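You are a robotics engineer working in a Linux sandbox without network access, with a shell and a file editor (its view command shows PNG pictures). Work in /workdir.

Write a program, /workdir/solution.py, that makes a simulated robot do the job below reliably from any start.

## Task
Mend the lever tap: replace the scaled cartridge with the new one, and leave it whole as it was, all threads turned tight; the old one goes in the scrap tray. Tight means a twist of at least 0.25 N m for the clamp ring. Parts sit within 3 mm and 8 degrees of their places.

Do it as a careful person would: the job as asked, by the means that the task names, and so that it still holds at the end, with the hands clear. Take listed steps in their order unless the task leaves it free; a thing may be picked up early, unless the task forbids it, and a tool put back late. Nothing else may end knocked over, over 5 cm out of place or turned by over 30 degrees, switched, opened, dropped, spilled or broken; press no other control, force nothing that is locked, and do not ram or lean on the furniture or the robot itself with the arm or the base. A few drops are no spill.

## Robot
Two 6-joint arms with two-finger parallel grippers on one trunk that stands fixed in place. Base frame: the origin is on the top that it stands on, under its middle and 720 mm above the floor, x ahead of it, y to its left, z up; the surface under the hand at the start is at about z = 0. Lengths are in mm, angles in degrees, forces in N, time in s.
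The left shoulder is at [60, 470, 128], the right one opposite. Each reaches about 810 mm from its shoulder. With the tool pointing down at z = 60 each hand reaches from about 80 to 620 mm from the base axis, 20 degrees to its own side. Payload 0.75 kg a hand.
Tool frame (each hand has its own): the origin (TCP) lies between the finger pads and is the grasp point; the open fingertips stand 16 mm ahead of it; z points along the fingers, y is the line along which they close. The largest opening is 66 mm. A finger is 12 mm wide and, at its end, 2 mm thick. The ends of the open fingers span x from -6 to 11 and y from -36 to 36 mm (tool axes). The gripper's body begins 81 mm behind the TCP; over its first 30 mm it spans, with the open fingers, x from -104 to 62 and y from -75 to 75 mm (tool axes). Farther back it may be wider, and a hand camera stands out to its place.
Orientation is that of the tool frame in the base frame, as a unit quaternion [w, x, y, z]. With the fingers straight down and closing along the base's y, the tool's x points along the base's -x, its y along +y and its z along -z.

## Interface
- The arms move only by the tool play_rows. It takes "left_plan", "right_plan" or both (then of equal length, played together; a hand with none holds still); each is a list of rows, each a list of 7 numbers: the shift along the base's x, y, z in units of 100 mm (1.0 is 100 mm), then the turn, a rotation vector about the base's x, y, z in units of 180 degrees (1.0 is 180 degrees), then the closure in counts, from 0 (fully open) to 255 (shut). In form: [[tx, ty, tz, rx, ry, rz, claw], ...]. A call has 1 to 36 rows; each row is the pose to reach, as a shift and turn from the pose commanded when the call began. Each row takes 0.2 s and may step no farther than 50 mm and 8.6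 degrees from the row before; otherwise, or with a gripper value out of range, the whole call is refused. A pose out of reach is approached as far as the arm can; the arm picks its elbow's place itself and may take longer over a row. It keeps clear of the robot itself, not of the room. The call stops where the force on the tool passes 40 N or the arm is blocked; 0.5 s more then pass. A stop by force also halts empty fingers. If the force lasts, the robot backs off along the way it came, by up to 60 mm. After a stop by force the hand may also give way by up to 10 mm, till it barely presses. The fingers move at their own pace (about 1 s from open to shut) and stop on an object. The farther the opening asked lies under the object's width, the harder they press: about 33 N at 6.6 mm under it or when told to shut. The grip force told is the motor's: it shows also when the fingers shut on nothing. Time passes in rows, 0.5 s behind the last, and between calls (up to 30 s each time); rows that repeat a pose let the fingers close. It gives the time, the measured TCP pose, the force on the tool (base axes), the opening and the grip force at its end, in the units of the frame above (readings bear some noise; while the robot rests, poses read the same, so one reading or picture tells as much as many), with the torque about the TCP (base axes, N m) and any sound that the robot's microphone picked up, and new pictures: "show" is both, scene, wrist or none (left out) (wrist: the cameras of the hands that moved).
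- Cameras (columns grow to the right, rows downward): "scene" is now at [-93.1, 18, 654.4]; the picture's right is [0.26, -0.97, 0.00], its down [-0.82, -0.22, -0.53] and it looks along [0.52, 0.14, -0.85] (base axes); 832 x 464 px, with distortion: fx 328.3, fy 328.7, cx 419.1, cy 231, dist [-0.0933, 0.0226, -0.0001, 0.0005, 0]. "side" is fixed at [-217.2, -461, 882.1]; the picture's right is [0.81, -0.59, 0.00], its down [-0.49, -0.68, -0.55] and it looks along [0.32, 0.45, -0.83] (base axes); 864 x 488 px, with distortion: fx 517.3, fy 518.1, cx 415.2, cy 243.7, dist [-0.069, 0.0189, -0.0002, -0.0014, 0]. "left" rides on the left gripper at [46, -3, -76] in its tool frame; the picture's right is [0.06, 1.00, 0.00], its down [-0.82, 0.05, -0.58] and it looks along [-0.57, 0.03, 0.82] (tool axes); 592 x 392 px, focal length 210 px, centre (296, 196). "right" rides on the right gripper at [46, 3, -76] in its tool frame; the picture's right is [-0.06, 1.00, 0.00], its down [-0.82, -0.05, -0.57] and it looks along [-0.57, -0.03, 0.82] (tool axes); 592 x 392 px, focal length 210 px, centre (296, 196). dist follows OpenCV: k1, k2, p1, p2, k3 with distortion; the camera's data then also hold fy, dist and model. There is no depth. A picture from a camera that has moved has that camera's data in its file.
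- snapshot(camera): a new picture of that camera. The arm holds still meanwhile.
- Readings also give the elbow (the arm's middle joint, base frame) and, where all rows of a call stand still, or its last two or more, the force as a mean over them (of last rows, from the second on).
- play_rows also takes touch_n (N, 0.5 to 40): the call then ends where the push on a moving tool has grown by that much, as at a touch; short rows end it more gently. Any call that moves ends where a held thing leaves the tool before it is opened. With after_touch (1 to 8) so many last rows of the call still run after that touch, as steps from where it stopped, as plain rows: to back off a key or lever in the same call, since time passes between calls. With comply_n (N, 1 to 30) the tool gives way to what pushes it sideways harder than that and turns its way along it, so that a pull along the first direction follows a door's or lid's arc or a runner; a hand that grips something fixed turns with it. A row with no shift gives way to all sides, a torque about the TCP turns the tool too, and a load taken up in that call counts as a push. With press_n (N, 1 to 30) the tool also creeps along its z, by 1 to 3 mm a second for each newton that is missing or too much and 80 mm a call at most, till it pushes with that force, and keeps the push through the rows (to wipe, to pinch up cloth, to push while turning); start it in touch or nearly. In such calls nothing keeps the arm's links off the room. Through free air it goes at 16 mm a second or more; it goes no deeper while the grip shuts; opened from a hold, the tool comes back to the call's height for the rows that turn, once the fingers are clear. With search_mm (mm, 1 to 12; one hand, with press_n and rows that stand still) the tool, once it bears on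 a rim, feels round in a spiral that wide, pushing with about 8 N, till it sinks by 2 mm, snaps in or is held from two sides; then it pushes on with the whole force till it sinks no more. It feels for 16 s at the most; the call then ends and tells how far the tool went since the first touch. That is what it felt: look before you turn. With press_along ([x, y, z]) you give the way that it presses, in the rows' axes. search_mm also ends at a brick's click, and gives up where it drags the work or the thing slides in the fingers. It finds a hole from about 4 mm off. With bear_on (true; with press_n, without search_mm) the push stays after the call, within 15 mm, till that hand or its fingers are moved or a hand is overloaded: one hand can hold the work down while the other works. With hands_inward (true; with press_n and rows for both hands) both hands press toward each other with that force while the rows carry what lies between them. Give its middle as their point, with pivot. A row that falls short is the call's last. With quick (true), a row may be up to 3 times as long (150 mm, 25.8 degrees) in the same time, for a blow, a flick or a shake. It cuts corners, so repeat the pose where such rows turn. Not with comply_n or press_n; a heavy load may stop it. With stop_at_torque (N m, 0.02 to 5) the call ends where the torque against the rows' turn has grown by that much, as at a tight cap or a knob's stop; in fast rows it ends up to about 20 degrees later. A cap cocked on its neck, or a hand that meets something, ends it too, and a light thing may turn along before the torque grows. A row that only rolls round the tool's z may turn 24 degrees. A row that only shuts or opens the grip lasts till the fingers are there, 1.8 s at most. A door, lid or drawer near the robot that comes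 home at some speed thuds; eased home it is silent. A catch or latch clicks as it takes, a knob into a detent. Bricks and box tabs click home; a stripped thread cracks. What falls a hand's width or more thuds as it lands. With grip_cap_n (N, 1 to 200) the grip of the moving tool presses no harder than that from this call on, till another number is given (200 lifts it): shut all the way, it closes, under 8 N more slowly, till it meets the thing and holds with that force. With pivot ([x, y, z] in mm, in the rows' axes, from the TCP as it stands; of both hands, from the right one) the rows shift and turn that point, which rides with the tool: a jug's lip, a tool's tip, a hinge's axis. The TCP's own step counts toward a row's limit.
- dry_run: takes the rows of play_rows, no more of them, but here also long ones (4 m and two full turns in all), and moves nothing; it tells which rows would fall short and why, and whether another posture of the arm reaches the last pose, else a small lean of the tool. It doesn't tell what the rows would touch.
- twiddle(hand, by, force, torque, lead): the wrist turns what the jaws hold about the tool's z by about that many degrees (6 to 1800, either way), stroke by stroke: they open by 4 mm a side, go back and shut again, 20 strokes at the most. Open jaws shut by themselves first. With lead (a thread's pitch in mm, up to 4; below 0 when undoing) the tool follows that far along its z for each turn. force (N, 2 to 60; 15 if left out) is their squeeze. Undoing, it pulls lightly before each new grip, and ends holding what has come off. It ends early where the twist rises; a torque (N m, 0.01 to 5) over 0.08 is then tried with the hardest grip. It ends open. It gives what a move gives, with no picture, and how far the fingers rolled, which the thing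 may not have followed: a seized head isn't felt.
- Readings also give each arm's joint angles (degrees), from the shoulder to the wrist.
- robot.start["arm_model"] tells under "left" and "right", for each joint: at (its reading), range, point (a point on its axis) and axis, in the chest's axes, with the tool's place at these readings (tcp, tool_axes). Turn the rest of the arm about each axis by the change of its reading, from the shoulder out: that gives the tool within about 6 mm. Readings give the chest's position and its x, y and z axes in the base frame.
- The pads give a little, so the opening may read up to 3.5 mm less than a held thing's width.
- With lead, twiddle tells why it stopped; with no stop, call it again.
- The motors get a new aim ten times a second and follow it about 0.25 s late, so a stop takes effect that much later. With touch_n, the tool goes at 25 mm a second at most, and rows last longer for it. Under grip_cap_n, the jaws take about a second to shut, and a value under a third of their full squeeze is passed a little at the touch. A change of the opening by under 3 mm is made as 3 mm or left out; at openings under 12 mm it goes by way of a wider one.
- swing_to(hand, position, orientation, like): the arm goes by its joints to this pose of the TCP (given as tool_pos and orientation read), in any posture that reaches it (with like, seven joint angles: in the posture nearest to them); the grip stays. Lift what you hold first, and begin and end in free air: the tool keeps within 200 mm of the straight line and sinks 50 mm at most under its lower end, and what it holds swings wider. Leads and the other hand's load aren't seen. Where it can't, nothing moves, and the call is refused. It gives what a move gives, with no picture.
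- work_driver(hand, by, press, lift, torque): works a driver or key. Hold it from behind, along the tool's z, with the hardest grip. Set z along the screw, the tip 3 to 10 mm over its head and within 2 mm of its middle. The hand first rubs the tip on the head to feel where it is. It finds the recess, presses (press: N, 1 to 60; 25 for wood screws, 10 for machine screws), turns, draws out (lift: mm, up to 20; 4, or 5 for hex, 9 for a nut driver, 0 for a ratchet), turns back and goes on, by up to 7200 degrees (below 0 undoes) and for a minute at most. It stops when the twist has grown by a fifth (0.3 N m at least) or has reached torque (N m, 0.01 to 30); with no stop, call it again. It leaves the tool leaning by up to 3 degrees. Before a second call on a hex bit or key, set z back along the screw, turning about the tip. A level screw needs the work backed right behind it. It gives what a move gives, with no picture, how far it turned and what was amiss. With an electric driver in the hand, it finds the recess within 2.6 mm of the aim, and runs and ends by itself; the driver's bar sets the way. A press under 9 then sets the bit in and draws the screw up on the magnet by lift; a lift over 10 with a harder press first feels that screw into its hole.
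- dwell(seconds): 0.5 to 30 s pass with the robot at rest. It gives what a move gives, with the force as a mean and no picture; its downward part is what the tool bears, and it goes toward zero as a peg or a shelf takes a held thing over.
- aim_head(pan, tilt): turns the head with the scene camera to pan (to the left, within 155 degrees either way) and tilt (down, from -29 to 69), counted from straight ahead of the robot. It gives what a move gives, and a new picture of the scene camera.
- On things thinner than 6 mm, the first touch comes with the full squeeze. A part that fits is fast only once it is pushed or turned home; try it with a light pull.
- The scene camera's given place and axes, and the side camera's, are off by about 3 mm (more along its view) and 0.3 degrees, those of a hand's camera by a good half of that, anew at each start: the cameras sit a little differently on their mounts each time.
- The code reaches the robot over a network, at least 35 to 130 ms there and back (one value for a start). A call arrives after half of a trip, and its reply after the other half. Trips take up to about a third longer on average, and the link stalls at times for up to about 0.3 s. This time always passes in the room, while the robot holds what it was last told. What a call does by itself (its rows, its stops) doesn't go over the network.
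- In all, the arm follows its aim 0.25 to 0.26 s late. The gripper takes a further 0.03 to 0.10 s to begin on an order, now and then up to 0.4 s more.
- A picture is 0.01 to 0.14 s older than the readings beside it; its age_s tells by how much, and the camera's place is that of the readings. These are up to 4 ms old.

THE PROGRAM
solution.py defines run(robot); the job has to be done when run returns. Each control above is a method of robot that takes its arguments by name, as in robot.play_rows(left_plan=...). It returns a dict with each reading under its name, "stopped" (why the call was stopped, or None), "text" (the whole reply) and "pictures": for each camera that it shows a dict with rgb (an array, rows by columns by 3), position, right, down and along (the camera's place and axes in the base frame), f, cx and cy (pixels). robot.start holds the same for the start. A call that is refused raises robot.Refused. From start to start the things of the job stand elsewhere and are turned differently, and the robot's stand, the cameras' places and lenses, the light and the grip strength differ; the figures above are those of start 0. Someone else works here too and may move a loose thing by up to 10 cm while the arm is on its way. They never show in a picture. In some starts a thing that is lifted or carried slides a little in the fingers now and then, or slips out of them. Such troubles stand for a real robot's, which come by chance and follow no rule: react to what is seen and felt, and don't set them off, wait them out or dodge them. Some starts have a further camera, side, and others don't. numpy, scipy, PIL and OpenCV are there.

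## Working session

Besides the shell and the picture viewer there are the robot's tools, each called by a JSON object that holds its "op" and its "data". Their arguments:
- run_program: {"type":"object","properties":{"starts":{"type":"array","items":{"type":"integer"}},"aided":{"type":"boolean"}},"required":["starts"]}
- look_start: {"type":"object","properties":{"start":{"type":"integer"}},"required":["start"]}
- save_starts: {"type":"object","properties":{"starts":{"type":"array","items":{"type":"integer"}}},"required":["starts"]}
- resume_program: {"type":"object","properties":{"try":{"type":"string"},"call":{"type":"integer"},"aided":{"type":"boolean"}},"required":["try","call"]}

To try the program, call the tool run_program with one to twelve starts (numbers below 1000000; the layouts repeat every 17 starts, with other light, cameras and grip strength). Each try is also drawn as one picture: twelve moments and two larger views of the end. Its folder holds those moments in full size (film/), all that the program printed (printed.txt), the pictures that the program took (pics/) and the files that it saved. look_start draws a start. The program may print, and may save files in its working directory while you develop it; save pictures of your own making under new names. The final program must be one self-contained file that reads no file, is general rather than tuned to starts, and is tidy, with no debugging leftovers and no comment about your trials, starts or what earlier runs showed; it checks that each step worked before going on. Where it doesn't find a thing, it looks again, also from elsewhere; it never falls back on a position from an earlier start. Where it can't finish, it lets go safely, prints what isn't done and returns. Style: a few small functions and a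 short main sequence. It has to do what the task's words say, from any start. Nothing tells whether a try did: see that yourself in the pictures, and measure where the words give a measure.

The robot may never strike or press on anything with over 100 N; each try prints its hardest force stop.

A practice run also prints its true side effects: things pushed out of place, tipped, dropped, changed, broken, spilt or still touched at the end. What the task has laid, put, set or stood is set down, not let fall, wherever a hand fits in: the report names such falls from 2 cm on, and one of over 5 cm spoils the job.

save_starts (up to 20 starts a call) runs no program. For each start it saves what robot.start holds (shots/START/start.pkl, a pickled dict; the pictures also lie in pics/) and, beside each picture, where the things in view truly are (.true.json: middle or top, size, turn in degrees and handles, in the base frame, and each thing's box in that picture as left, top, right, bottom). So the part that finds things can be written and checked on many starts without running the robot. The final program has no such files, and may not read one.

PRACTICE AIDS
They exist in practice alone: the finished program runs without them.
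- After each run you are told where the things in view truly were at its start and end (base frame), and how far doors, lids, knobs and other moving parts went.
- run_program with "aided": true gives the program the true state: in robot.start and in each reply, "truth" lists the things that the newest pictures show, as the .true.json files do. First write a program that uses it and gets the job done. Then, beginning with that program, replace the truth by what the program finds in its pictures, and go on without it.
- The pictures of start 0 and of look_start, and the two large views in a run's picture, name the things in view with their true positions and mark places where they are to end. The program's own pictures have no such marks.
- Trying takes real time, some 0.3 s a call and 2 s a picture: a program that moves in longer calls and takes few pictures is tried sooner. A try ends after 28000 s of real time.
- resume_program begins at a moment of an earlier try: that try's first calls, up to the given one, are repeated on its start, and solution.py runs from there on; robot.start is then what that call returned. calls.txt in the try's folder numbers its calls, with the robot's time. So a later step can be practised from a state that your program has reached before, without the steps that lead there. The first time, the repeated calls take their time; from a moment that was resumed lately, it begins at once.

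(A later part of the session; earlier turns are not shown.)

View /workdir/tmp/a.png

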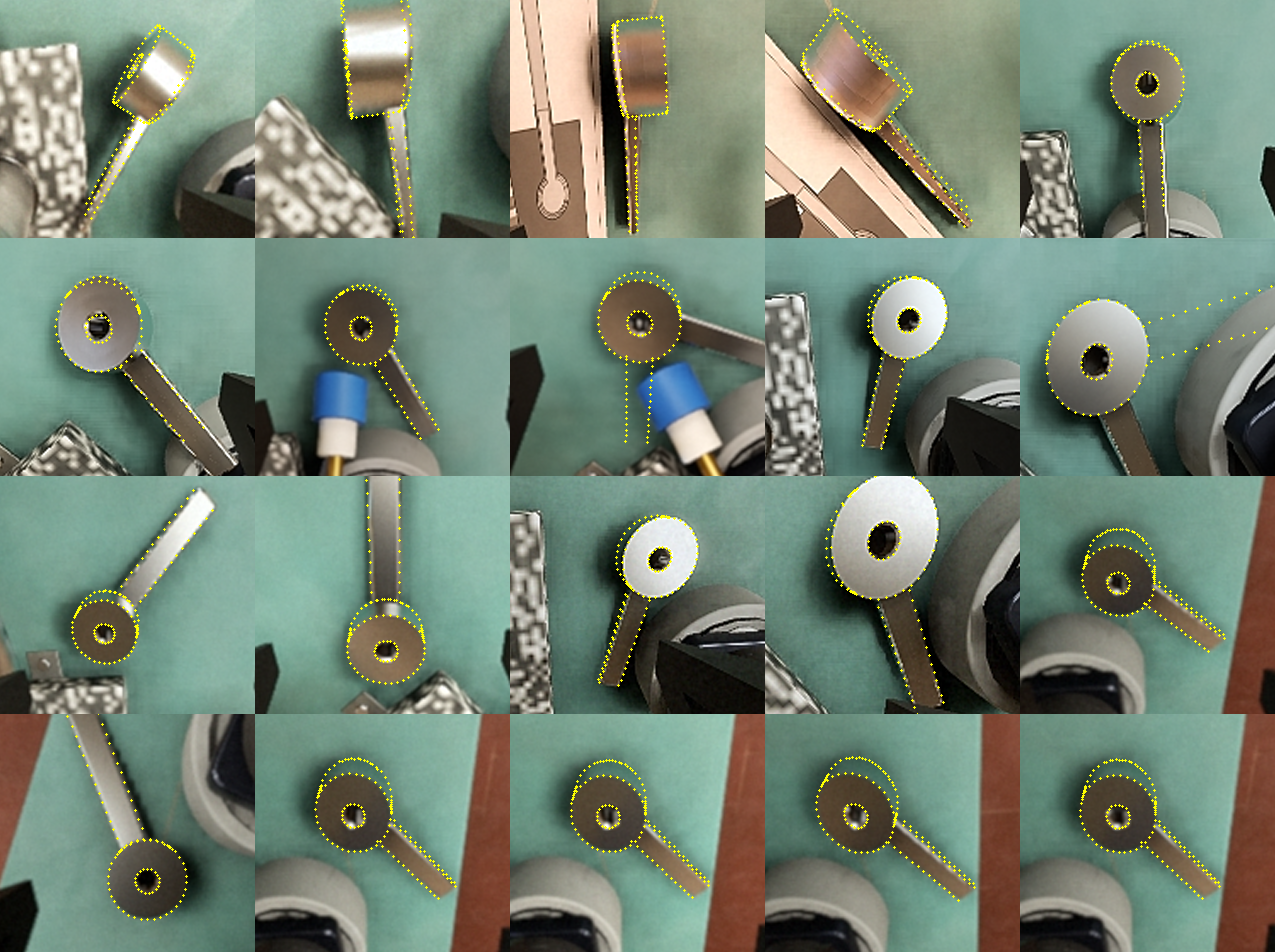

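```bash
cd /workdir && ls && wc -l core.py parts.py arm.py job.py devhooks.py build.py && cat build.py && cat core.py
```

```text
__pycache__
arm.py
build.py
core.py
dev.py
devhooks.py
job.py
lib0.py
old
parts.py
pics
runs
shots
solution.py
start0
tmp
tools
  269 core.py
  188 parts.py
  212 arm.py
  804 job.py
   32 devhooks.py
    6 build.py
 1511 total
import sys,re
final='final' in sys.argv
s=''.join(re.sub(r'^from \w+ import \*\n','\n',open(f'/workdir/{f}.py').read()) for f in ('core','parts','arm','job'))
if final: s=''.join(l for l in s.splitlines(True) if '# DEV' not in l)
else: s=open('/workdir/devhooks.py').read()+s+''.join('\n'+open(f).read() for f in sys.argv[1:])
open('/workdir/solution.py','w').write(s)
from contextlib import suppress
from dataclasses import dataclass, replace
from typing import Callable

import cv2
import numpy as np
from scipy.ndimage import gaussian_filter1d
from scipy.spatial.transform import Rotation

ORIGIN = np.zeros(3)
UP = np.array([0.0, 0.0, 1.0])
DOWN = np.diag([-1.0, 1.0, -1.0])


class Trouble(Exception):
    """A step of the job did not work."""


# ---------------------------------------------------------------- geometry

def turn(rotvec):
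    return Rotation.from_rotvec(rotvec, degrees=True).as_matrix()


def rotvec(matrix):
    return Rotation.from_matrix(matrix).as_rotvec(degrees=True)


def upright(yaw, lean=0.0):
    """The tool's axes with the fingers down, turned by yaw and leant about their closing line."""
    return turn(yaw * UP) @ DOWN @ turn([0, lean, 0])


def yaw_of(axes):
    return np.degrees(np.arctan2(-axes[0, 1], axes[1, 1]))


def lean_of(axes):
    return np.degrees(np.arctan2(axes[2, 0], -axes[2, 2]))


def tilt_of(axes):
    return np.degrees(np.arccos(np.clip(axes[2, 2], -1, 1)))


def wrap(angle, period=360.0):
    return (angle + period / 2) % period - period / 2


def heading(angle):
    angle = np.radians(angle)
    return np.stack([np.cos(angle), np.sin(angle), 0 * angle], -1)


def apart(a, b):
    """The level distance between two places."""
    return np.hypot(*np.moveaxis(np.subtract(a, b)[..., :2], -1, 0))


def grid(xs, ys, z=0.0):
    return np.stack(np.meshgrid(xs, ys, [z], indexing="ij"), -1)[:, :, 0].astype(float)


class Pose:
    """A place and its axes (columns)."""

    def __init__(self, at, axes=np.eye(3)):
        self.at, self.axes = np.array(at, float), np.array(axes, float)

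    def __matmul__(self, other):
        if isinstance(other, Pose):
            return Pose(self @ other.at, self.axes @ other.axes)
        return np.asarray(other, float) @ self.axes.T + self.at

    def inverse(self):
        return Pose(-self.axes.T @ self.at, self.axes.T)

    def moved(self, step):
        """Shifted by step[:3] and turned about its own place by step[3:]."""
        return Pose(self.at + step[:3], turn(step[3:]) @ self.axes if len(step) > 3 else self.axes)

    def turned(self, yaw):
        return self.moved(np.r_[0, 0, 0, yaw * UP])

    def level(self, z):
        return Pose([*self.at[:2], z], self.axes)

    def to(self, other):
        return np.r_[other.at - self.at, rotvec(other.axes @ self.axes.T)]


class Chain:
    """Kinematics of one arm's six moving joints."""
    MOVING = [0, 1, 3, 4, 5, 6]

    def __init__(self, model, chest):
        self.home, self.limits, axes, points = (
            np.array(model[key], float)[self.MOVING] for key in ("at", "range", "axis", "point"))
        self.axes = axes / np.linalg.norm(axes, axis=1, keepdims=True)
        self.points = points + chest
        self.tool = Pose(np.add(model["tcp"], chest), turn(rotvec(np.transpose(model["tool_axes"]))))

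    def forward(self, joints):
        """The tool's pose and its Jacobian (mm and degrees per degree)."""
        link, axes, points = Pose([0, 0, 0]), [], []
        for axis, point, bend in zip(self.axes, self.points, turn(self.axes * (joints - self.home)[:, None])):
            axes.append(link.axes @ axis)
            points.append(link @ point)
            link = link @ Pose(point - bend @ point, bend)
        tool = link @ self.tool
        return tool, np.c_[np.radians(np.cross(axes, tool.at - points)), axes].T

    def solve(self, goal, joints):
        """The joint angles for a pose, from a guess nearby; None if there are none."""
        for _ in range(40):
            tool, jacobian = self.forward(joints)
            miss = tool.to(goal)
            if np.abs(miss).max() < 0.01:
                return joints
            step = np.linalg.lstsq(jacobian, miss, rcond=1e-4)[0]
            joints = joints + step / max(1.0, np.abs(step).max() / 25)
        return None


# ---------------------------------------------------------------- pictures

class View:
    """A picture with its lens and the pose of its camera."""

    def __init__(self, picture):
        self.rgb = np.asarray(picture["rgb"], np.float32)
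        axes = np.transpose([picture["right"], picture["down"], picture["along"]])
        self.pose = Pose(picture["position"], turn(rotvec(axes)))
        self.focal = np.array([picture["f"], picture.get("fy", picture["f"])])
        self.centre = np.array([picture["cx"], picture["cy"]]) - 0.5
        self.dist = np.array(picture.get("dist", np.zeros(5)), float)
        smooth = cv2.GaussianBlur(self.rgb, (0, 0), 0.7)
        self.slopes = [np.gradient(smooth, axis=axis) for axis in (1, 0)]

    def project(self, points, pose=None):
        local = (pose or self.pose).inverse() @ points
        x, y = np.moveaxis(local[..., :2] / np.maximum(local[..., 2:], 1.0), -1, 0)
        k1, k2, p1, p2, k3 = self.dist
        r2 = x * x + y * y
        radial = 1 + r2 * (k1 + r2 * (k2 + r2 * k3))
        bent = np.stack([x * radial + 2 * p1 * x * y + p2 * (r2 + 2 * x * x),
                         y * radial + 2 * p2 * x * y + p1 * (r2 + 2 * y * y)], -1)
        return bent * self.focal + self.centre

    def colours(self, pixels):
        """The colours at a 2-D array of pixel places; black outside the picture."""
        return cv2.remap(self.rgb, pixels.astype(np.float32), None, cv2.INTER_CUBIC)

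    def inside(self, pixels, margin=2):
        return ((pixels > margin) & (pixels < np.array(self.rgb.shape[1::-1]) - 1 - margin)).all(-1)


# A cue says how the colour changes across an edge, going outward: weights of
# red, green and blue, scaled so that 1 is a faint edge. ANY takes every change.
ONTO_TABLE = np.array([-1.0, 1.0, 0.0]) / 4
OFF_DARK = np.array([1.0, 1.0, 1.0]) / 20
OFF_RED = np.array([-1.0, 1.0, 0.0]) / 12
ANY = None
STEP = 0.25


def normals_of(pixels):
    along = np.gradient(pixels, axis=0)
    return along[:, ::-1] * [-1, 1] / (np.linalg.norm(along, axis=1, keepdims=True) + 1e-9)


def strength_of(slope, cue):
    return np.linalg.norm(slope, axis=-1) / 12 if cue is None else np.maximum(slope @ cue, 0)


def likeness(view, outline, place, shifts=np.zeros((1, 3))):
    """How well the picture's edges run along an outline, up to 1, for each shift of its place."""
    scores = []
    for edge, cue in outline:
        nx, ny = normals_of(view.project(place @ edge)).T[..., None]
        spots = view.project(place @ edge + shifts[:, None]).astype(np.float32)
        gx, gy = (cv2.remap(slope, spots, None, cv2.INTER_LINEAR) for slope in view.slopes)
        across, along = strength_of(gx * nx + gy * ny, cue) ** 2, strength_of(gx * ny - gy * nx, cue) ** 2
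        scores.append((across - along) / (across + along + 0.3))
    return np.hstack(scores).mean(1)


def scan(view, edges, guesses, span, step):
    """For each guess, the best level shift within span mm, as (likeness, pose); the best first."""
    offsets, found = grid(*[np.arange(-span, span + 0.1, step)] * 2).reshape(-1, 3), []
    for guess in guesses:
        if view.inside(view.project(guess.at), -20):
            scores = likeness(view, edges(guess.inverse() @ view.pose.at), guess, offsets)
            found.append((scores.max(), guess.moved(offsets[scores.argmax()])))
    return sorted(found, key=lambda entry: -entry[0])


def measure(model, x, spread, reach):
    """Edge strengths across a model's outlines, and how each parameter shifts those."""
    strokes, across, strength = model(x), np.arange(-reach, reach + STEP / 2, STEP), []
    normals = [normals_of(pixels) for _, pixels, _ in strokes]
    for (view, pixels, cue), normal in zip(strokes, normals):
        colours = view.colours(pixels[:, None] + across[:, None] * normal[:, None])
        slope = gaussian_filter1d(colours, 0.6 / STEP, axis=1, order=1) / STEP
        strength.append(strength_of(slope, cue) * view.inside(pixels)[:, None])
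    flat = lambda found: np.vstack([pixels for _, pixels, _ in found])
    shifts = [((flat(model(x + 0.01 * step)) - flat(strokes)) * np.vstack(normals)).sum(1) * 100
              for step in np.diag(spread)]
    return np.vstack(strength), np.transpose(shifts)


def best_guess(strength, shifts, reach):
    """The parameters (in spreads) that lay the outlines on most edges, by a narrowing search."""
    random = np.random.default_rng(0)
    rows = np.arange(len(strength))
    soft = strength ** 2 / (1 + strength ** 2)
    guesses, width = np.zeros((1, shifts.shape[1])), 1.0
    sway = np.sqrt((shifts ** 2).sum(1).mean())
    for _ in range(7):
        blurred = gaussian_filter1d(soft, max(0.5, 0.2 * width * sway) / STEP, axis=1, mode="constant")
        guesses = np.repeat(guesses, 1500 // len(guesses), axis=0)
        guesses = guesses + width * random.normal(size=guesses.shape)
        places = np.clip((guesses @ shifts.T + reach) / STEP + 0.5, 0, soft.shape[1] - 1).astype(int)
        score = blurred[rows, places].mean(1) * np.exp(-0.01 * (guesses ** 2).sum(1))
        guesses, width = guesses[np.argsort(-score)[:15]], width * 0.55
    return guesses[0]


def fit(model, spread, reach=0.0):
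    """The parameters that lay a model's outlines on the edges in its pictures.

    model(x) lists strokes (view, pixels, cue), each running anticlockwise round its thing;
    x is near zero, within about spread. With a reach (pixels) a wide search comes first.
    """
    spread = np.array(spread, float)
    x = np.zeros(len(spread))
    if reach:
        x = best_guess(*measure(model, x, spread, reach), reach)
    for window in (2.0, 1.0):
        strength, shifts = measure(model, x * spread, spread, 5.0)
        across, rows, step = np.arange(-5.0, 5.1, STEP), np.arange(len(strength)), np.zeros(len(x))
        peaks = np.zeros_like(strength)
        peaks[:, 1:-1] = (strength[:, 1:-1] >= strength[:, :-2]) & (strength[:, 1:-1] > strength[:, 2:])
        peaks *= strength ** 2 / (1 + strength ** 2)
        for _ in range(8):
            near = peaks * np.exp(-0.5 * ((across - (shifts @ step)[:, None]) / window) ** 2)
            pick = np.clip(near.argmax(1), 1, len(across) - 2)
            low, top, high = (strength[rows, pick + k] for k in (-1, 0, 1))
            found = across[pick] + STEP * np.clip(0.5 * (high - low) / (2 * top - low - high + 1e-9), -1, 1)
            miss = found - shifts @ step
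            weight = near[rows, pick] / (1 + (miss / (0.5 * window)) ** 2) / 0.6 ** 2
            step = np.linalg.solve(shifts.T * weight @ shifts + np.eye(len(x)), shifts.T * weight @ found - x)
        x = x + step
    return x * spread


def locate(view, edges, guess, spread, frame=None):
    """The pose near guess whose edges lie on the picture's, as (likeness, pose).

    spread bounds the shifts along and the turns about the axes of frame (or of guess).
    """
    frame, found = frame or guess, []
    for reach in (0.0, 22.0):
        outline, local = edges(guess.inverse() @ view.pose.at), frame.inverse() @ guess
        placed = lambda x: frame @ Pose(x[:3], turn(x[3:])) @ local
        pose = placed(fit(lambda x: [(view, view.project(placed(x) @ edge), cue) for edge, cue in outline],
                          spread, reach))
        found.append((likeness(view, outline, pose)[0], pose))
    return max(found, key=lambda entry: entry[0])
```

```bash
cd /workdir && cat parts.py
```

```text
from core import *

# ---------------------------------------------------------------- shapes (mm)

RIM = 103.0
STEM_TOP = 141.0
PLATE_TOP = 19.5
TRAY_FLOOR = 4.0


def line(a, b, count):
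    return np.linspace(a, b, count)


def arc(radius, height, start=0.0, end=360.0, count=40):
    """Points on a level circle, anticlockwise seen from above."""
    return radius * heading(start + (np.arange(count) + 0.5) * (end - start) / count) + height * UP


def facing(eye, radius, height, half, count=24):
    """The part of a level circle that is nearest to the eye, or with half below 0 farthest."""
    middle = np.degrees(np.arctan2(eye[1], eye[0])) + (180 if half < 0 else 0)
    return arc(radius, height, middle - abs(half), middle + abs(half), count)


def box_edges(eye, x, y, top, cue):
    """The outline of a box on the table: the foot of each side that faces the eye, else its top."""
    corners, edges = np.array([[x, -y, top], [x, y, top], [-x, y, top], [-x, -y, top]], float), []
    for a, b in zip(corners, np.roll(corners, -1, axis=0)):
        faces_eye = np.cross(b - a, UP) @ (eye - a) > 0
        edges.append((line(0.94 * a + 0.06 * b, 0.06 * a + 0.94 * b, 24) * [1, 1, not faces_eye], cue))
    return edges


def plate_edges(eye):
    return box_edges(eye, 60, 80, PLATE_TOP, ONTO_TABLE)


def tap_edges(eye):
    spout = [line([12, -170, 84], [12, -85, 66], 16), line([-12, -85, 66], [-12, -170, 84], 16)]
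    return plate_edges(eye) + [(edge, ANY) for edge in spout]


def tray_edges(eye):
    return box_edges(eye, 50, 65, 27, OFF_RED)


def leaflet_edges(eye):
    corners = np.array([[65, 210, 132], [0, 210, 0], [0, -210, 0], [65, -210, 132]], float)
    return [(line(0.97 * a + 0.03 * b, 0.03 * a + 0.97 * b, 20), ONTO_TABLE) for a, b in zip(corners, corners[1:])]


def rim_edges(eye):
    return [(arc(24.25, RIM), ANY), (arc(19.9, RIM), ANY)]


def neck_edges(eye):
    return [(facing(eye, 12, 51.2, 150, 30), ANY), (facing(eye, 12, 28.3, 60, 10), ANY),
            (facing(eye, 4.3, 73.8, -70, 10), ANY)]


def cartridge_edges(eye):
    return neck_edges(eye) + [(facing(eye, 17.5, 28.3, 80), ANY), (facing(eye, 17.5, 0, 70), ANY)]


def hexagon_edges(eye):
    corners = arc(20.78, 19.3, -30, 390, 7)
    return [(arc(12.3, 19.3), ANY)] + [(line(0.9 * a + 0.1 * b, 0.1 * a + 0.9 * b, 8), ANY)
                                       for a, b in zip(corners, corners[1:])]


def ring_edges(eye):
    return hexagon_edges(eye) + [(facing(eye, 19.7, 0, 60, 16), ANY)]


def dome_edges(eye):
    return [(arc(20.8, 19), ANY), (arc(12.5, 19, count=30), ANY), (facing(eye, 24.25, 13.4, 70, 16), ANY),
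            (facing(eye, 24.25, 0, 60, 16), ANY)]


def handle_edges(eye):
    return [(arc(19.4, 24.5, -60, 240), ANY), (facing(eye, 21, 0, 70, 16), ANY),
            (line([7.6, -80, 28.2], [7.6, -25, 24], 16), ANY), (line([-7.6, -25, 24], [-7.6, -80, 28.2], 16), ANY)]


def lever_edges(eye):
    return [(line([x, -92, z + 6.3], [x, -26, z], 14), ANY) for x in (7.6, -7.6) for z in (23.4, 18)
            if (eye[2] > 24) == (z > 20) or np.sign(x) * eye[0] > 0.3 * np.linalg.norm(eye)]


def turned_edges(eye, profile):
    """The rims and sides of a turned body, as far as the eye sees them. Its profile lists (radius, height)."""
    section = cv2.fillPoly(np.zeros((360, 120), np.uint8), [np.int32(4 * np.array(profile) + [0, 8])], 1)
    section, seen = cv2.erode(section, np.ones((5, 5))), []
    strokes = [arc(r, z, count=int(12 + 1.2 * r)) for r, z in profile if r]
    for (r, z), (next_r, next_z) in zip(profile, profile[1:]):
        if r == next_r and r < apart(eye, ORIGIN):
            sides = np.arctan2(eye[1], eye[0]) + np.array([1, -1]) * np.arccos(r / apart(eye, ORIGIN))
            strokes += [line(at + z * UP, at + next_z * UP, int(abs(z - next_z) / 2.5) + 2)[1:-1]
                        for at in r * heading(np.degrees(sides))]
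    for stroke in strokes:
        ways = (eye - stroke) / np.linalg.norm(eye - stroke, axis=1, keepdims=True)
        rays = stroke[:, None] + np.arange(1, 60, 0.7)[:, None] * ways[:, None]
        hidden = section[np.int32(4 * rays[..., 2] + 8).clip(0, 359), np.int32(4 * apart(rays, ORIGIN)).clip(0, 119)]
        runs = [run[k > 0:] for k, run in enumerate(np.split(stroke, np.flatnonzero(hidden.any(1))))]
        seen += [(run, ANY) for run in runs if len(run) > 2]
    return seen


PADS = np.array([4.0, 0.0, 10.0])   # the middle of the fingertips' pads, in tool axes


@dataclass(eq=False)
class Part:
    """A part of the tap. Its frame lies at its foot, with the tap's axes when it is fitted."""
    name: str
    profile: list               # its section, as (radius, height)
    top_edges: Callable         # its edges as seen from above
    fitted_edges: Callable      # those of them that show when it is in the tap
    seat: float                 # the height of its foot in the tap
    entry: float                # the height of its foot where it first meets what guides it
    tips: float                 # the height of the fingertips over its foot when it is held
    width: float                # the opening when it is held
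    waist: float = 9.5          # the height at which a leaning hand holds it
    ahead: float = PADS[0]      # where its axis lies between the pads, along the tool's x
    period: int = 0             # the turn after which it looks the same; 0 if it is round
    lever: float = 0.0          # how far its lever stands out, along -y
    press_width: float = 0.0    # the opening at which the fingertips bear on its top
    pose: Pose = None           # where it was last seen on the table
    on_tap: bool = True         # whether it may be on the tap
    upset: bool = False         # whether it may lie otherwise than upright

    def __post_init__(self):
        self.radius, self.top = np.max(self.profile, axis=0)
        self.hull = np.vstack([arc(r, z, count=24) for r, z in self.profile])
        self.spine = np.array([[0, 0, 10], [0, -self.lever, self.top - 10]])
        if self.lever:
            self.hull = np.vstack([self.hull, *(grid([-7.6, 7.6], [-self.lever], z)[:, 0] for z in (24.4, 29.8))])
        self.height = self.hull[:, 2].max()

    def edges(self, eye):
        if eye[2] > self.top + 0.4 * apart(eye, ORIGIN):
            return self.top_edges(eye)
        return turned_edges(eye, self.profile) + (lever_edges(eye) if self.lever else [])

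    def stances(self):
        """For each way in which it may rest, its poses round the origin in steps of yaw."""
        sides = [turn([0, 90 * way, 0]) @ turn(8.7 * way * UP) for way in (1, -1)] if self.lever else [turn([0, 90, 0])]
        inverted = [turn([183 if self.lever else 180, 0, 0])] if self.top < 50 else []
        for axes in [np.eye(3)] + (sides + inverted if self.upset else []):
            at = np.r_[axes[:2, 2] * self.top / 2, (self.hull @ axes[2]).min()]
            period = 360 if abs(axes[2, 2]) < 0.5 else self.period
            yield [Pose(ORIGIN).turned(yaw) @ Pose(-at, axes) for yaw in range(0, period or 1, 10)]

    def grasp(self, at, yaw, lean=0.0):
        """The tool's pose for holding the part where it stands upright."""
        axes = upright(yaw, lean)
        if abs(lean) > 15:
            return Pose(at + self.waist * UP - axes @ PADS, axes)
        return Pose(at + (self.tips + 6) * UP - axes @ [self.ahead, 0, PADS[2]], axes)

    def holds(self):
        """The ways to hold it, in its own frame. The hand leans away from a lever or passes beside it."""
        for spin in range(0, 360, 10):
            for lean in [0, *range(20, 181, 10), *range(-180, -19, 10)]:
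                across = np.sin(np.radians(spin))
                if self.lever:
                    fits = abs(across) > 0.7 and lean * across > -21 or spin % 180 == 0 and lean in (-110, -120)
                else:
                    fits = lean or spin % (self.period or 10) == 0
                if fits:
                    yield self.grasp(ORIGIN, spin, lean)

    def spread(self, shift, rise=1.5, tilt=0.01):
        return [shift, shift, rise, tilt, tilt, 4 if self.period or self.upset else 0.01]


def tap_parts():
    hub = [(0, 26.5), (20, 23.5), (21, 21), (21, 0), (6.4, 0), (0, 6)]
    dome = [(12.5, 19), (20.8, 19), (24.25, 13.4), (24.25, 0), (22.4, 0), (22.4, 11)]
    ring = [(12.3, 19.3), (19.5, 19.3), (19.5, 0), (12.3, 0)]
    cartridge = [(0, 74), (4.3, 74), (4.3, 51.2), (12, 51.2), (12, 28.3), (17.5, 28.3), (17.5, 0), (0, 0)]
    old = Part("old cartridge", cartridge, cartridge_edges, neck_edges, 67, RIM, 39, 22.5, waist=44)
    return (Part("handle", hub, handle_edges, handle_edges, 123, STEM_TOP, 2.0, 40.5, period=360, lever=94,
                 press_width=13),
            Part("dome cover", dome, dome_edges, dome_edges, RIM, 115.5, 2.5, 47.5, press_width=29),
            Part("clamp ring", ring, ring_edges, hexagon_edges, 96, 118.5, 9.8, 35.4, period=60, ahead=0.0),
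            old, replace(old, name="new cartridge", on_tap=False))
```

```bash
cd /workdir && cat arm.py
```

```text
from parts import *

# ---------------------------------------------------------------- the robot

FULL_OPENING = 66.0
# Degrees that each joint lags: by friction, by the arm's weight, and by the hand's lopsided weight.
DEAD_BAND = np.array([0.12, 0.5, 0.25, 0.07, 0.07, 0.2])
SAG = np.array([0.0, -0.8, -0.5, 0.0, 0.0, 0.0])
DROOP = np.array([0.0, 0.04, 0.05, 0.3, 0.3, 0.0])
# How far the joints keep from their ends, and from a straight elbow or wrist.
MARGINS = np.array([[3, 3, 14, 75, 120, 4], [-3, -3, -3, -75, -4, -4]])


def claw_for(opening):
    return 255 * (1 - min(opening / FULL_OPENING, 1))


class Rig:
    """The robot, its newest reply and the sounds that it has heard."""

    def __init__(self, robot):
        self.robot, self.reply, self.sounds = robot, robot.start, ""

    def call(self, control, **arguments):
        try:
            self.reply = getattr(self.robot, control)(**arguments)
        except self.robot.Refused as refusal:
            raise Trouble(f"the robot refused: {refusal}") from None
        self.sounds += "".join(text for text in self.reply["text"].splitlines() if text.startswith("heard"))
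        return self.reply

    def look(self, camera):
        return View(self.robot.snapshot(camera=camera)["pictures"][camera])


class Arm:
    """One arm. Its poses are true ones, as far as its calibration knows them."""

    def __init__(self, rig, side, lean):
        self.rig, self.side = rig, side
        self.chain = Chain(rig.reply["arm_model"][side], np.array(rig.reply["chest position"]))
        self.shoulder = self.chain.points[0]
        self.easy_yaw = -90.0 * np.sign(self.shoulder[1])
        self.lean = lean                # how it leans at the tap, to reach that far
        self.home = Pose([240, 0.85 * self.shoulder[1], 280], upright(self.easy_yaw))
        self.home_joints = self.chain.solve(self.home, self.read_joints())
        self.offsets = np.zeros(6)      # the true joint angles less the read ones
        self.mount = np.zeros(3)        # the true place of the camera less the stated one, in tool axes
        self.slack = np.zeros(6)        # where each joint stands in its dead band, -1 to 1
        self.claw = 0.0
        self.tap = None                 # the tap's pose as this arm sees it
        self.part = self.held = None    # what it holds, and the pose of that in the tool's frame

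    def read(self, name):
        return np.array(self.rig.reply[f"{self.side}_{name}"], float)

    def read_joints(self):
        """The joint angles, made finer by the reading of the tool's pose."""
        angles = self.read("joint angles")[Chain.MOVING]
        axes = Rotation.from_quat(np.roll(self.read("orientation"), -1)).as_matrix()
        solved = self.chain.solve(Pose(self.read("tool_pos"), axes), angles)
        return angles if solved is None else solved

    def pose(self):
        return self.chain.forward(self.read_joints() + self.offsets)[0]

    def yaw(self, axes):
        return self.easy_yaw + wrap(yaw_of(axes) - self.easy_yaw)

    def reaches(self, pose):
        joints = self.chain.solve(pose, self.home_joints)
        low, high = self.chain.limits.T + self.offsets + MARGINS
        return joints is not None and np.all((joints > low) & (joints < high))

    def look(self):
        """A picture from the hand; its tool and pose are the true ones of hand and camera."""
        view = self.rig.look(self.side)
        view.joints, view.stated, view.opening = self.read_joints(), view.pose, float(self.read("opening"))
        view.tool, view.pose = self.camera(view, self.offsets)
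        keep(self, view)  # DEV
        return view

    def camera(self, view, offsets):
        tool = self.chain.forward(view.joints + offsets)[0]
        camera = tool @ self.chain.forward(view.joints)[0].inverse() @ view.stated
        return tool, camera.moved(tool.axes @ self.mount)

    def plan(self, steps, claw):
        steps = np.array(steps, float)
        return {f"{self.side}_plan": np.c_[steps[:, :3] / 100, steps[:, 3:] / 180, np.full(len(steps), claw)].tolist()}

    def play(self, steps, **options):
        """Play rows of shifts (mm) and turns (degrees); True if they ran to their end."""
        reply = self.rig.call("play_rows", **self.plan(steps, self.claw), **options)
        trace(self, steps, options)  # DEV
        if self.part and self.read("opening") < self.part.width - 8:
            self.part.upset = True
            raise Trouble(f"the {self.release().name} slipped out of the fingers")
        return not reply["stopped"]

    def release(self):
        """Take note that the held part leaves the fingers here; gives the part."""
        part, self.part, place = self.part, None, self.pose() @ self.held
        part.on_tap = apart(place.at, self.tap.at) < 45
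        part.pose = None if part.on_tap else Pose(place.at).level(0).turned(yaw_of(place.axes))
        return part

    def command(self, joints, slack):
        """The pose that has to be commanded for the joints to truly stand so."""
        tool, jacobian = self.chain.forward(joints)
        droop = np.cross(tool.axes[:, 0], UP) @ jacobian[3:] * DROOP
        return self.chain.forward(joints - self.offsets + slack * DEAD_BAND + SAG + droop)[0]

    def steps(self, path):
        """The steps to command for a path of poses, and the joints' slack after them."""
        joints, slack, steps = self.read_joints() + self.offsets, self.slack, []
        start = self.command(joints, slack)
        for pose in path:
            ahead = self.chain.solve(pose, joints)
            if ahead is None:
                raise Trouble(f"the {self.side} hand cannot reach {pose.at.round()}")
            slack, joints = np.clip(slack + (ahead - joints) / 0.08, -1, 1), ahead
            steps.append(start.to(self.command(joints, slack)))
        return steps, slack

    def can_follow(self, path, opening):
        """Whether the arm gets through a path without meeting the robot or its limits."""
        return all(map(self.reaches, path)) and "fall short" not in self.rig.robot.dry_run(
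            **self.plan(self.steps(path)[0], claw_for(opening)))["text"]

    def follow(self, path, **options):
        """Pass through poses, one a row. A push that the hand now exerts stays."""
        steps, self.slack = self.steps(path)
        return self.play(steps + steps[-1:], **options)

    def move(self, *goals, pace=25.0, swing=6.5, **options):
        """Go straight from pose to pose, by at most pace mm and swing degrees a row."""
        path, start = [], self.pose()
        for goal in goals:
            step = start.to(goal)
            count = int(max(np.linalg.norm(step[:3]) / pace, np.linalg.norm(step[3:]) / swing)) + 1
            path += [start.moved(step * k / count) for k in range(1, count + 1)]
            start = goal
        return all(self.follow(path[first:first + 35], **options) for first in range(0, len(path), 35))

    def rise(self, height, pace=2.0):
        return self.move(self.pose().moved(height * UP), pace=pace)

    def settle(self, goal, within, pace=8.0):
        """Go to a pose in free air and correct till the hand rests within so many mm of it."""
        for attempt in range(10):
            miss = self.pose().to(goal)
            error = max(np.hypot(*miss[:2]), abs(miss[2]) / 1.5, np.linalg.norm(miss[3:]) / 1.5)
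            if error < within * (1 + 0.15 * attempt) + 0.5 * max(attempt - 5, 0):
                return
            if not self.move(goal, pace=pace) or (attempt and "out of reach" in self.rig.reply["text"]):
                break
        raise Trouble(f"the {self.side} hand did not get to {goal.at.round()}")

    def grip(self, opening):
        if self.part:
            self.release()
        before, self.claw = self.claw, claw_for(opening)
        if self.claw != before:
            self.play(np.zeros((1, 6)))
        return float(self.read("opening"))


# ---------------------------------------------------------------- calibration

# The corners of a fingertip as the hand's camera sees them, in tool axes (y: which side).
FINGER = np.array([[18.2, 1, -13.3], [9.0, 1, 16.0], [-1.1, 1, 16.1], [-4.7, 1, -7.0]])
JOINT_SPREAD = np.array([0.8, 0.8, 1.2, 2.2, 2.2, 1.5])


def finger_edges(opening):
    edges = []
    for side in (1, -1):
        corners = FINGER * [1, side * opening / 2, 1]
        for a, b, share in zip(corners, corners[1:], ((0.5, 0.93), (0.15, 0.85), (0.08, 0.6))):
            edges.append(line(a + share[0] * (b - a), a + share[1] * (b - a), 10)[::side])
    return edges


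def fit_mount(arm, views):
    """Find the camera's true place on the hand from the fingers in its pictures."""
    def fingers(x):
        return [(view, view.project(view.tool @ edge, view.pose.moved(view.tool.axes @ x)), OFF_DARK)
                for view in views for edge in finger_edges(view.opening)]

    arm.mount = arm.mount + fit(fingers, [1.5, 1.5, 2], 9)


def fit_joints(arm, views, top):
    """Find the joints' offsets and the tap's pose from its plate and top; gives the likeness."""
    def placed(x):
        return arm.tap.moved(np.r_[x[6:8], 0, 0, 0, x[8]])

    def strokes(x):
        cameras = [arm.camera(view, arm.offsets + x[:6])[1] for view in views]
        return [(view, view.project(placed(x) @ edge, camera), cue)
                for view, camera, outline in zip(views, cameras, outlines) for edge, cue in outline]

    spread, x = np.r_[JOINT_SPREAD, 2.5, 2.5, 0.7], np.zeros(9)
    for edges, scale, reach in (([], 1, 35), ([], 0.5, 18), (top, 0.3, 12), (top, 1, 0)):
        outlines = [plate_edges(placed(x).inverse() @ view.pose.at) + edges for view in views]
        x = x + fit(lambda y: strokes(x + y), scale * spread, reach)
    arm.offsets, arm.tap = arm.offsets + x[:6], placed(x)
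    for view in views:
        view.tool, view.pose = arm.camera(view, arm.offsets)
    note('cal', arm.side, arm.mount, arm.offsets, arm.tap.at, [[round(float(likeness(v, o, arm.tap)[0]), 2) for o in (oo[:4], oo[4:])] for v, oo in zip(views, outlines)])  # DEV
    return np.mean([likeness(view, outline, arm.tap) for view, outline in zip(views, outlines)])
```

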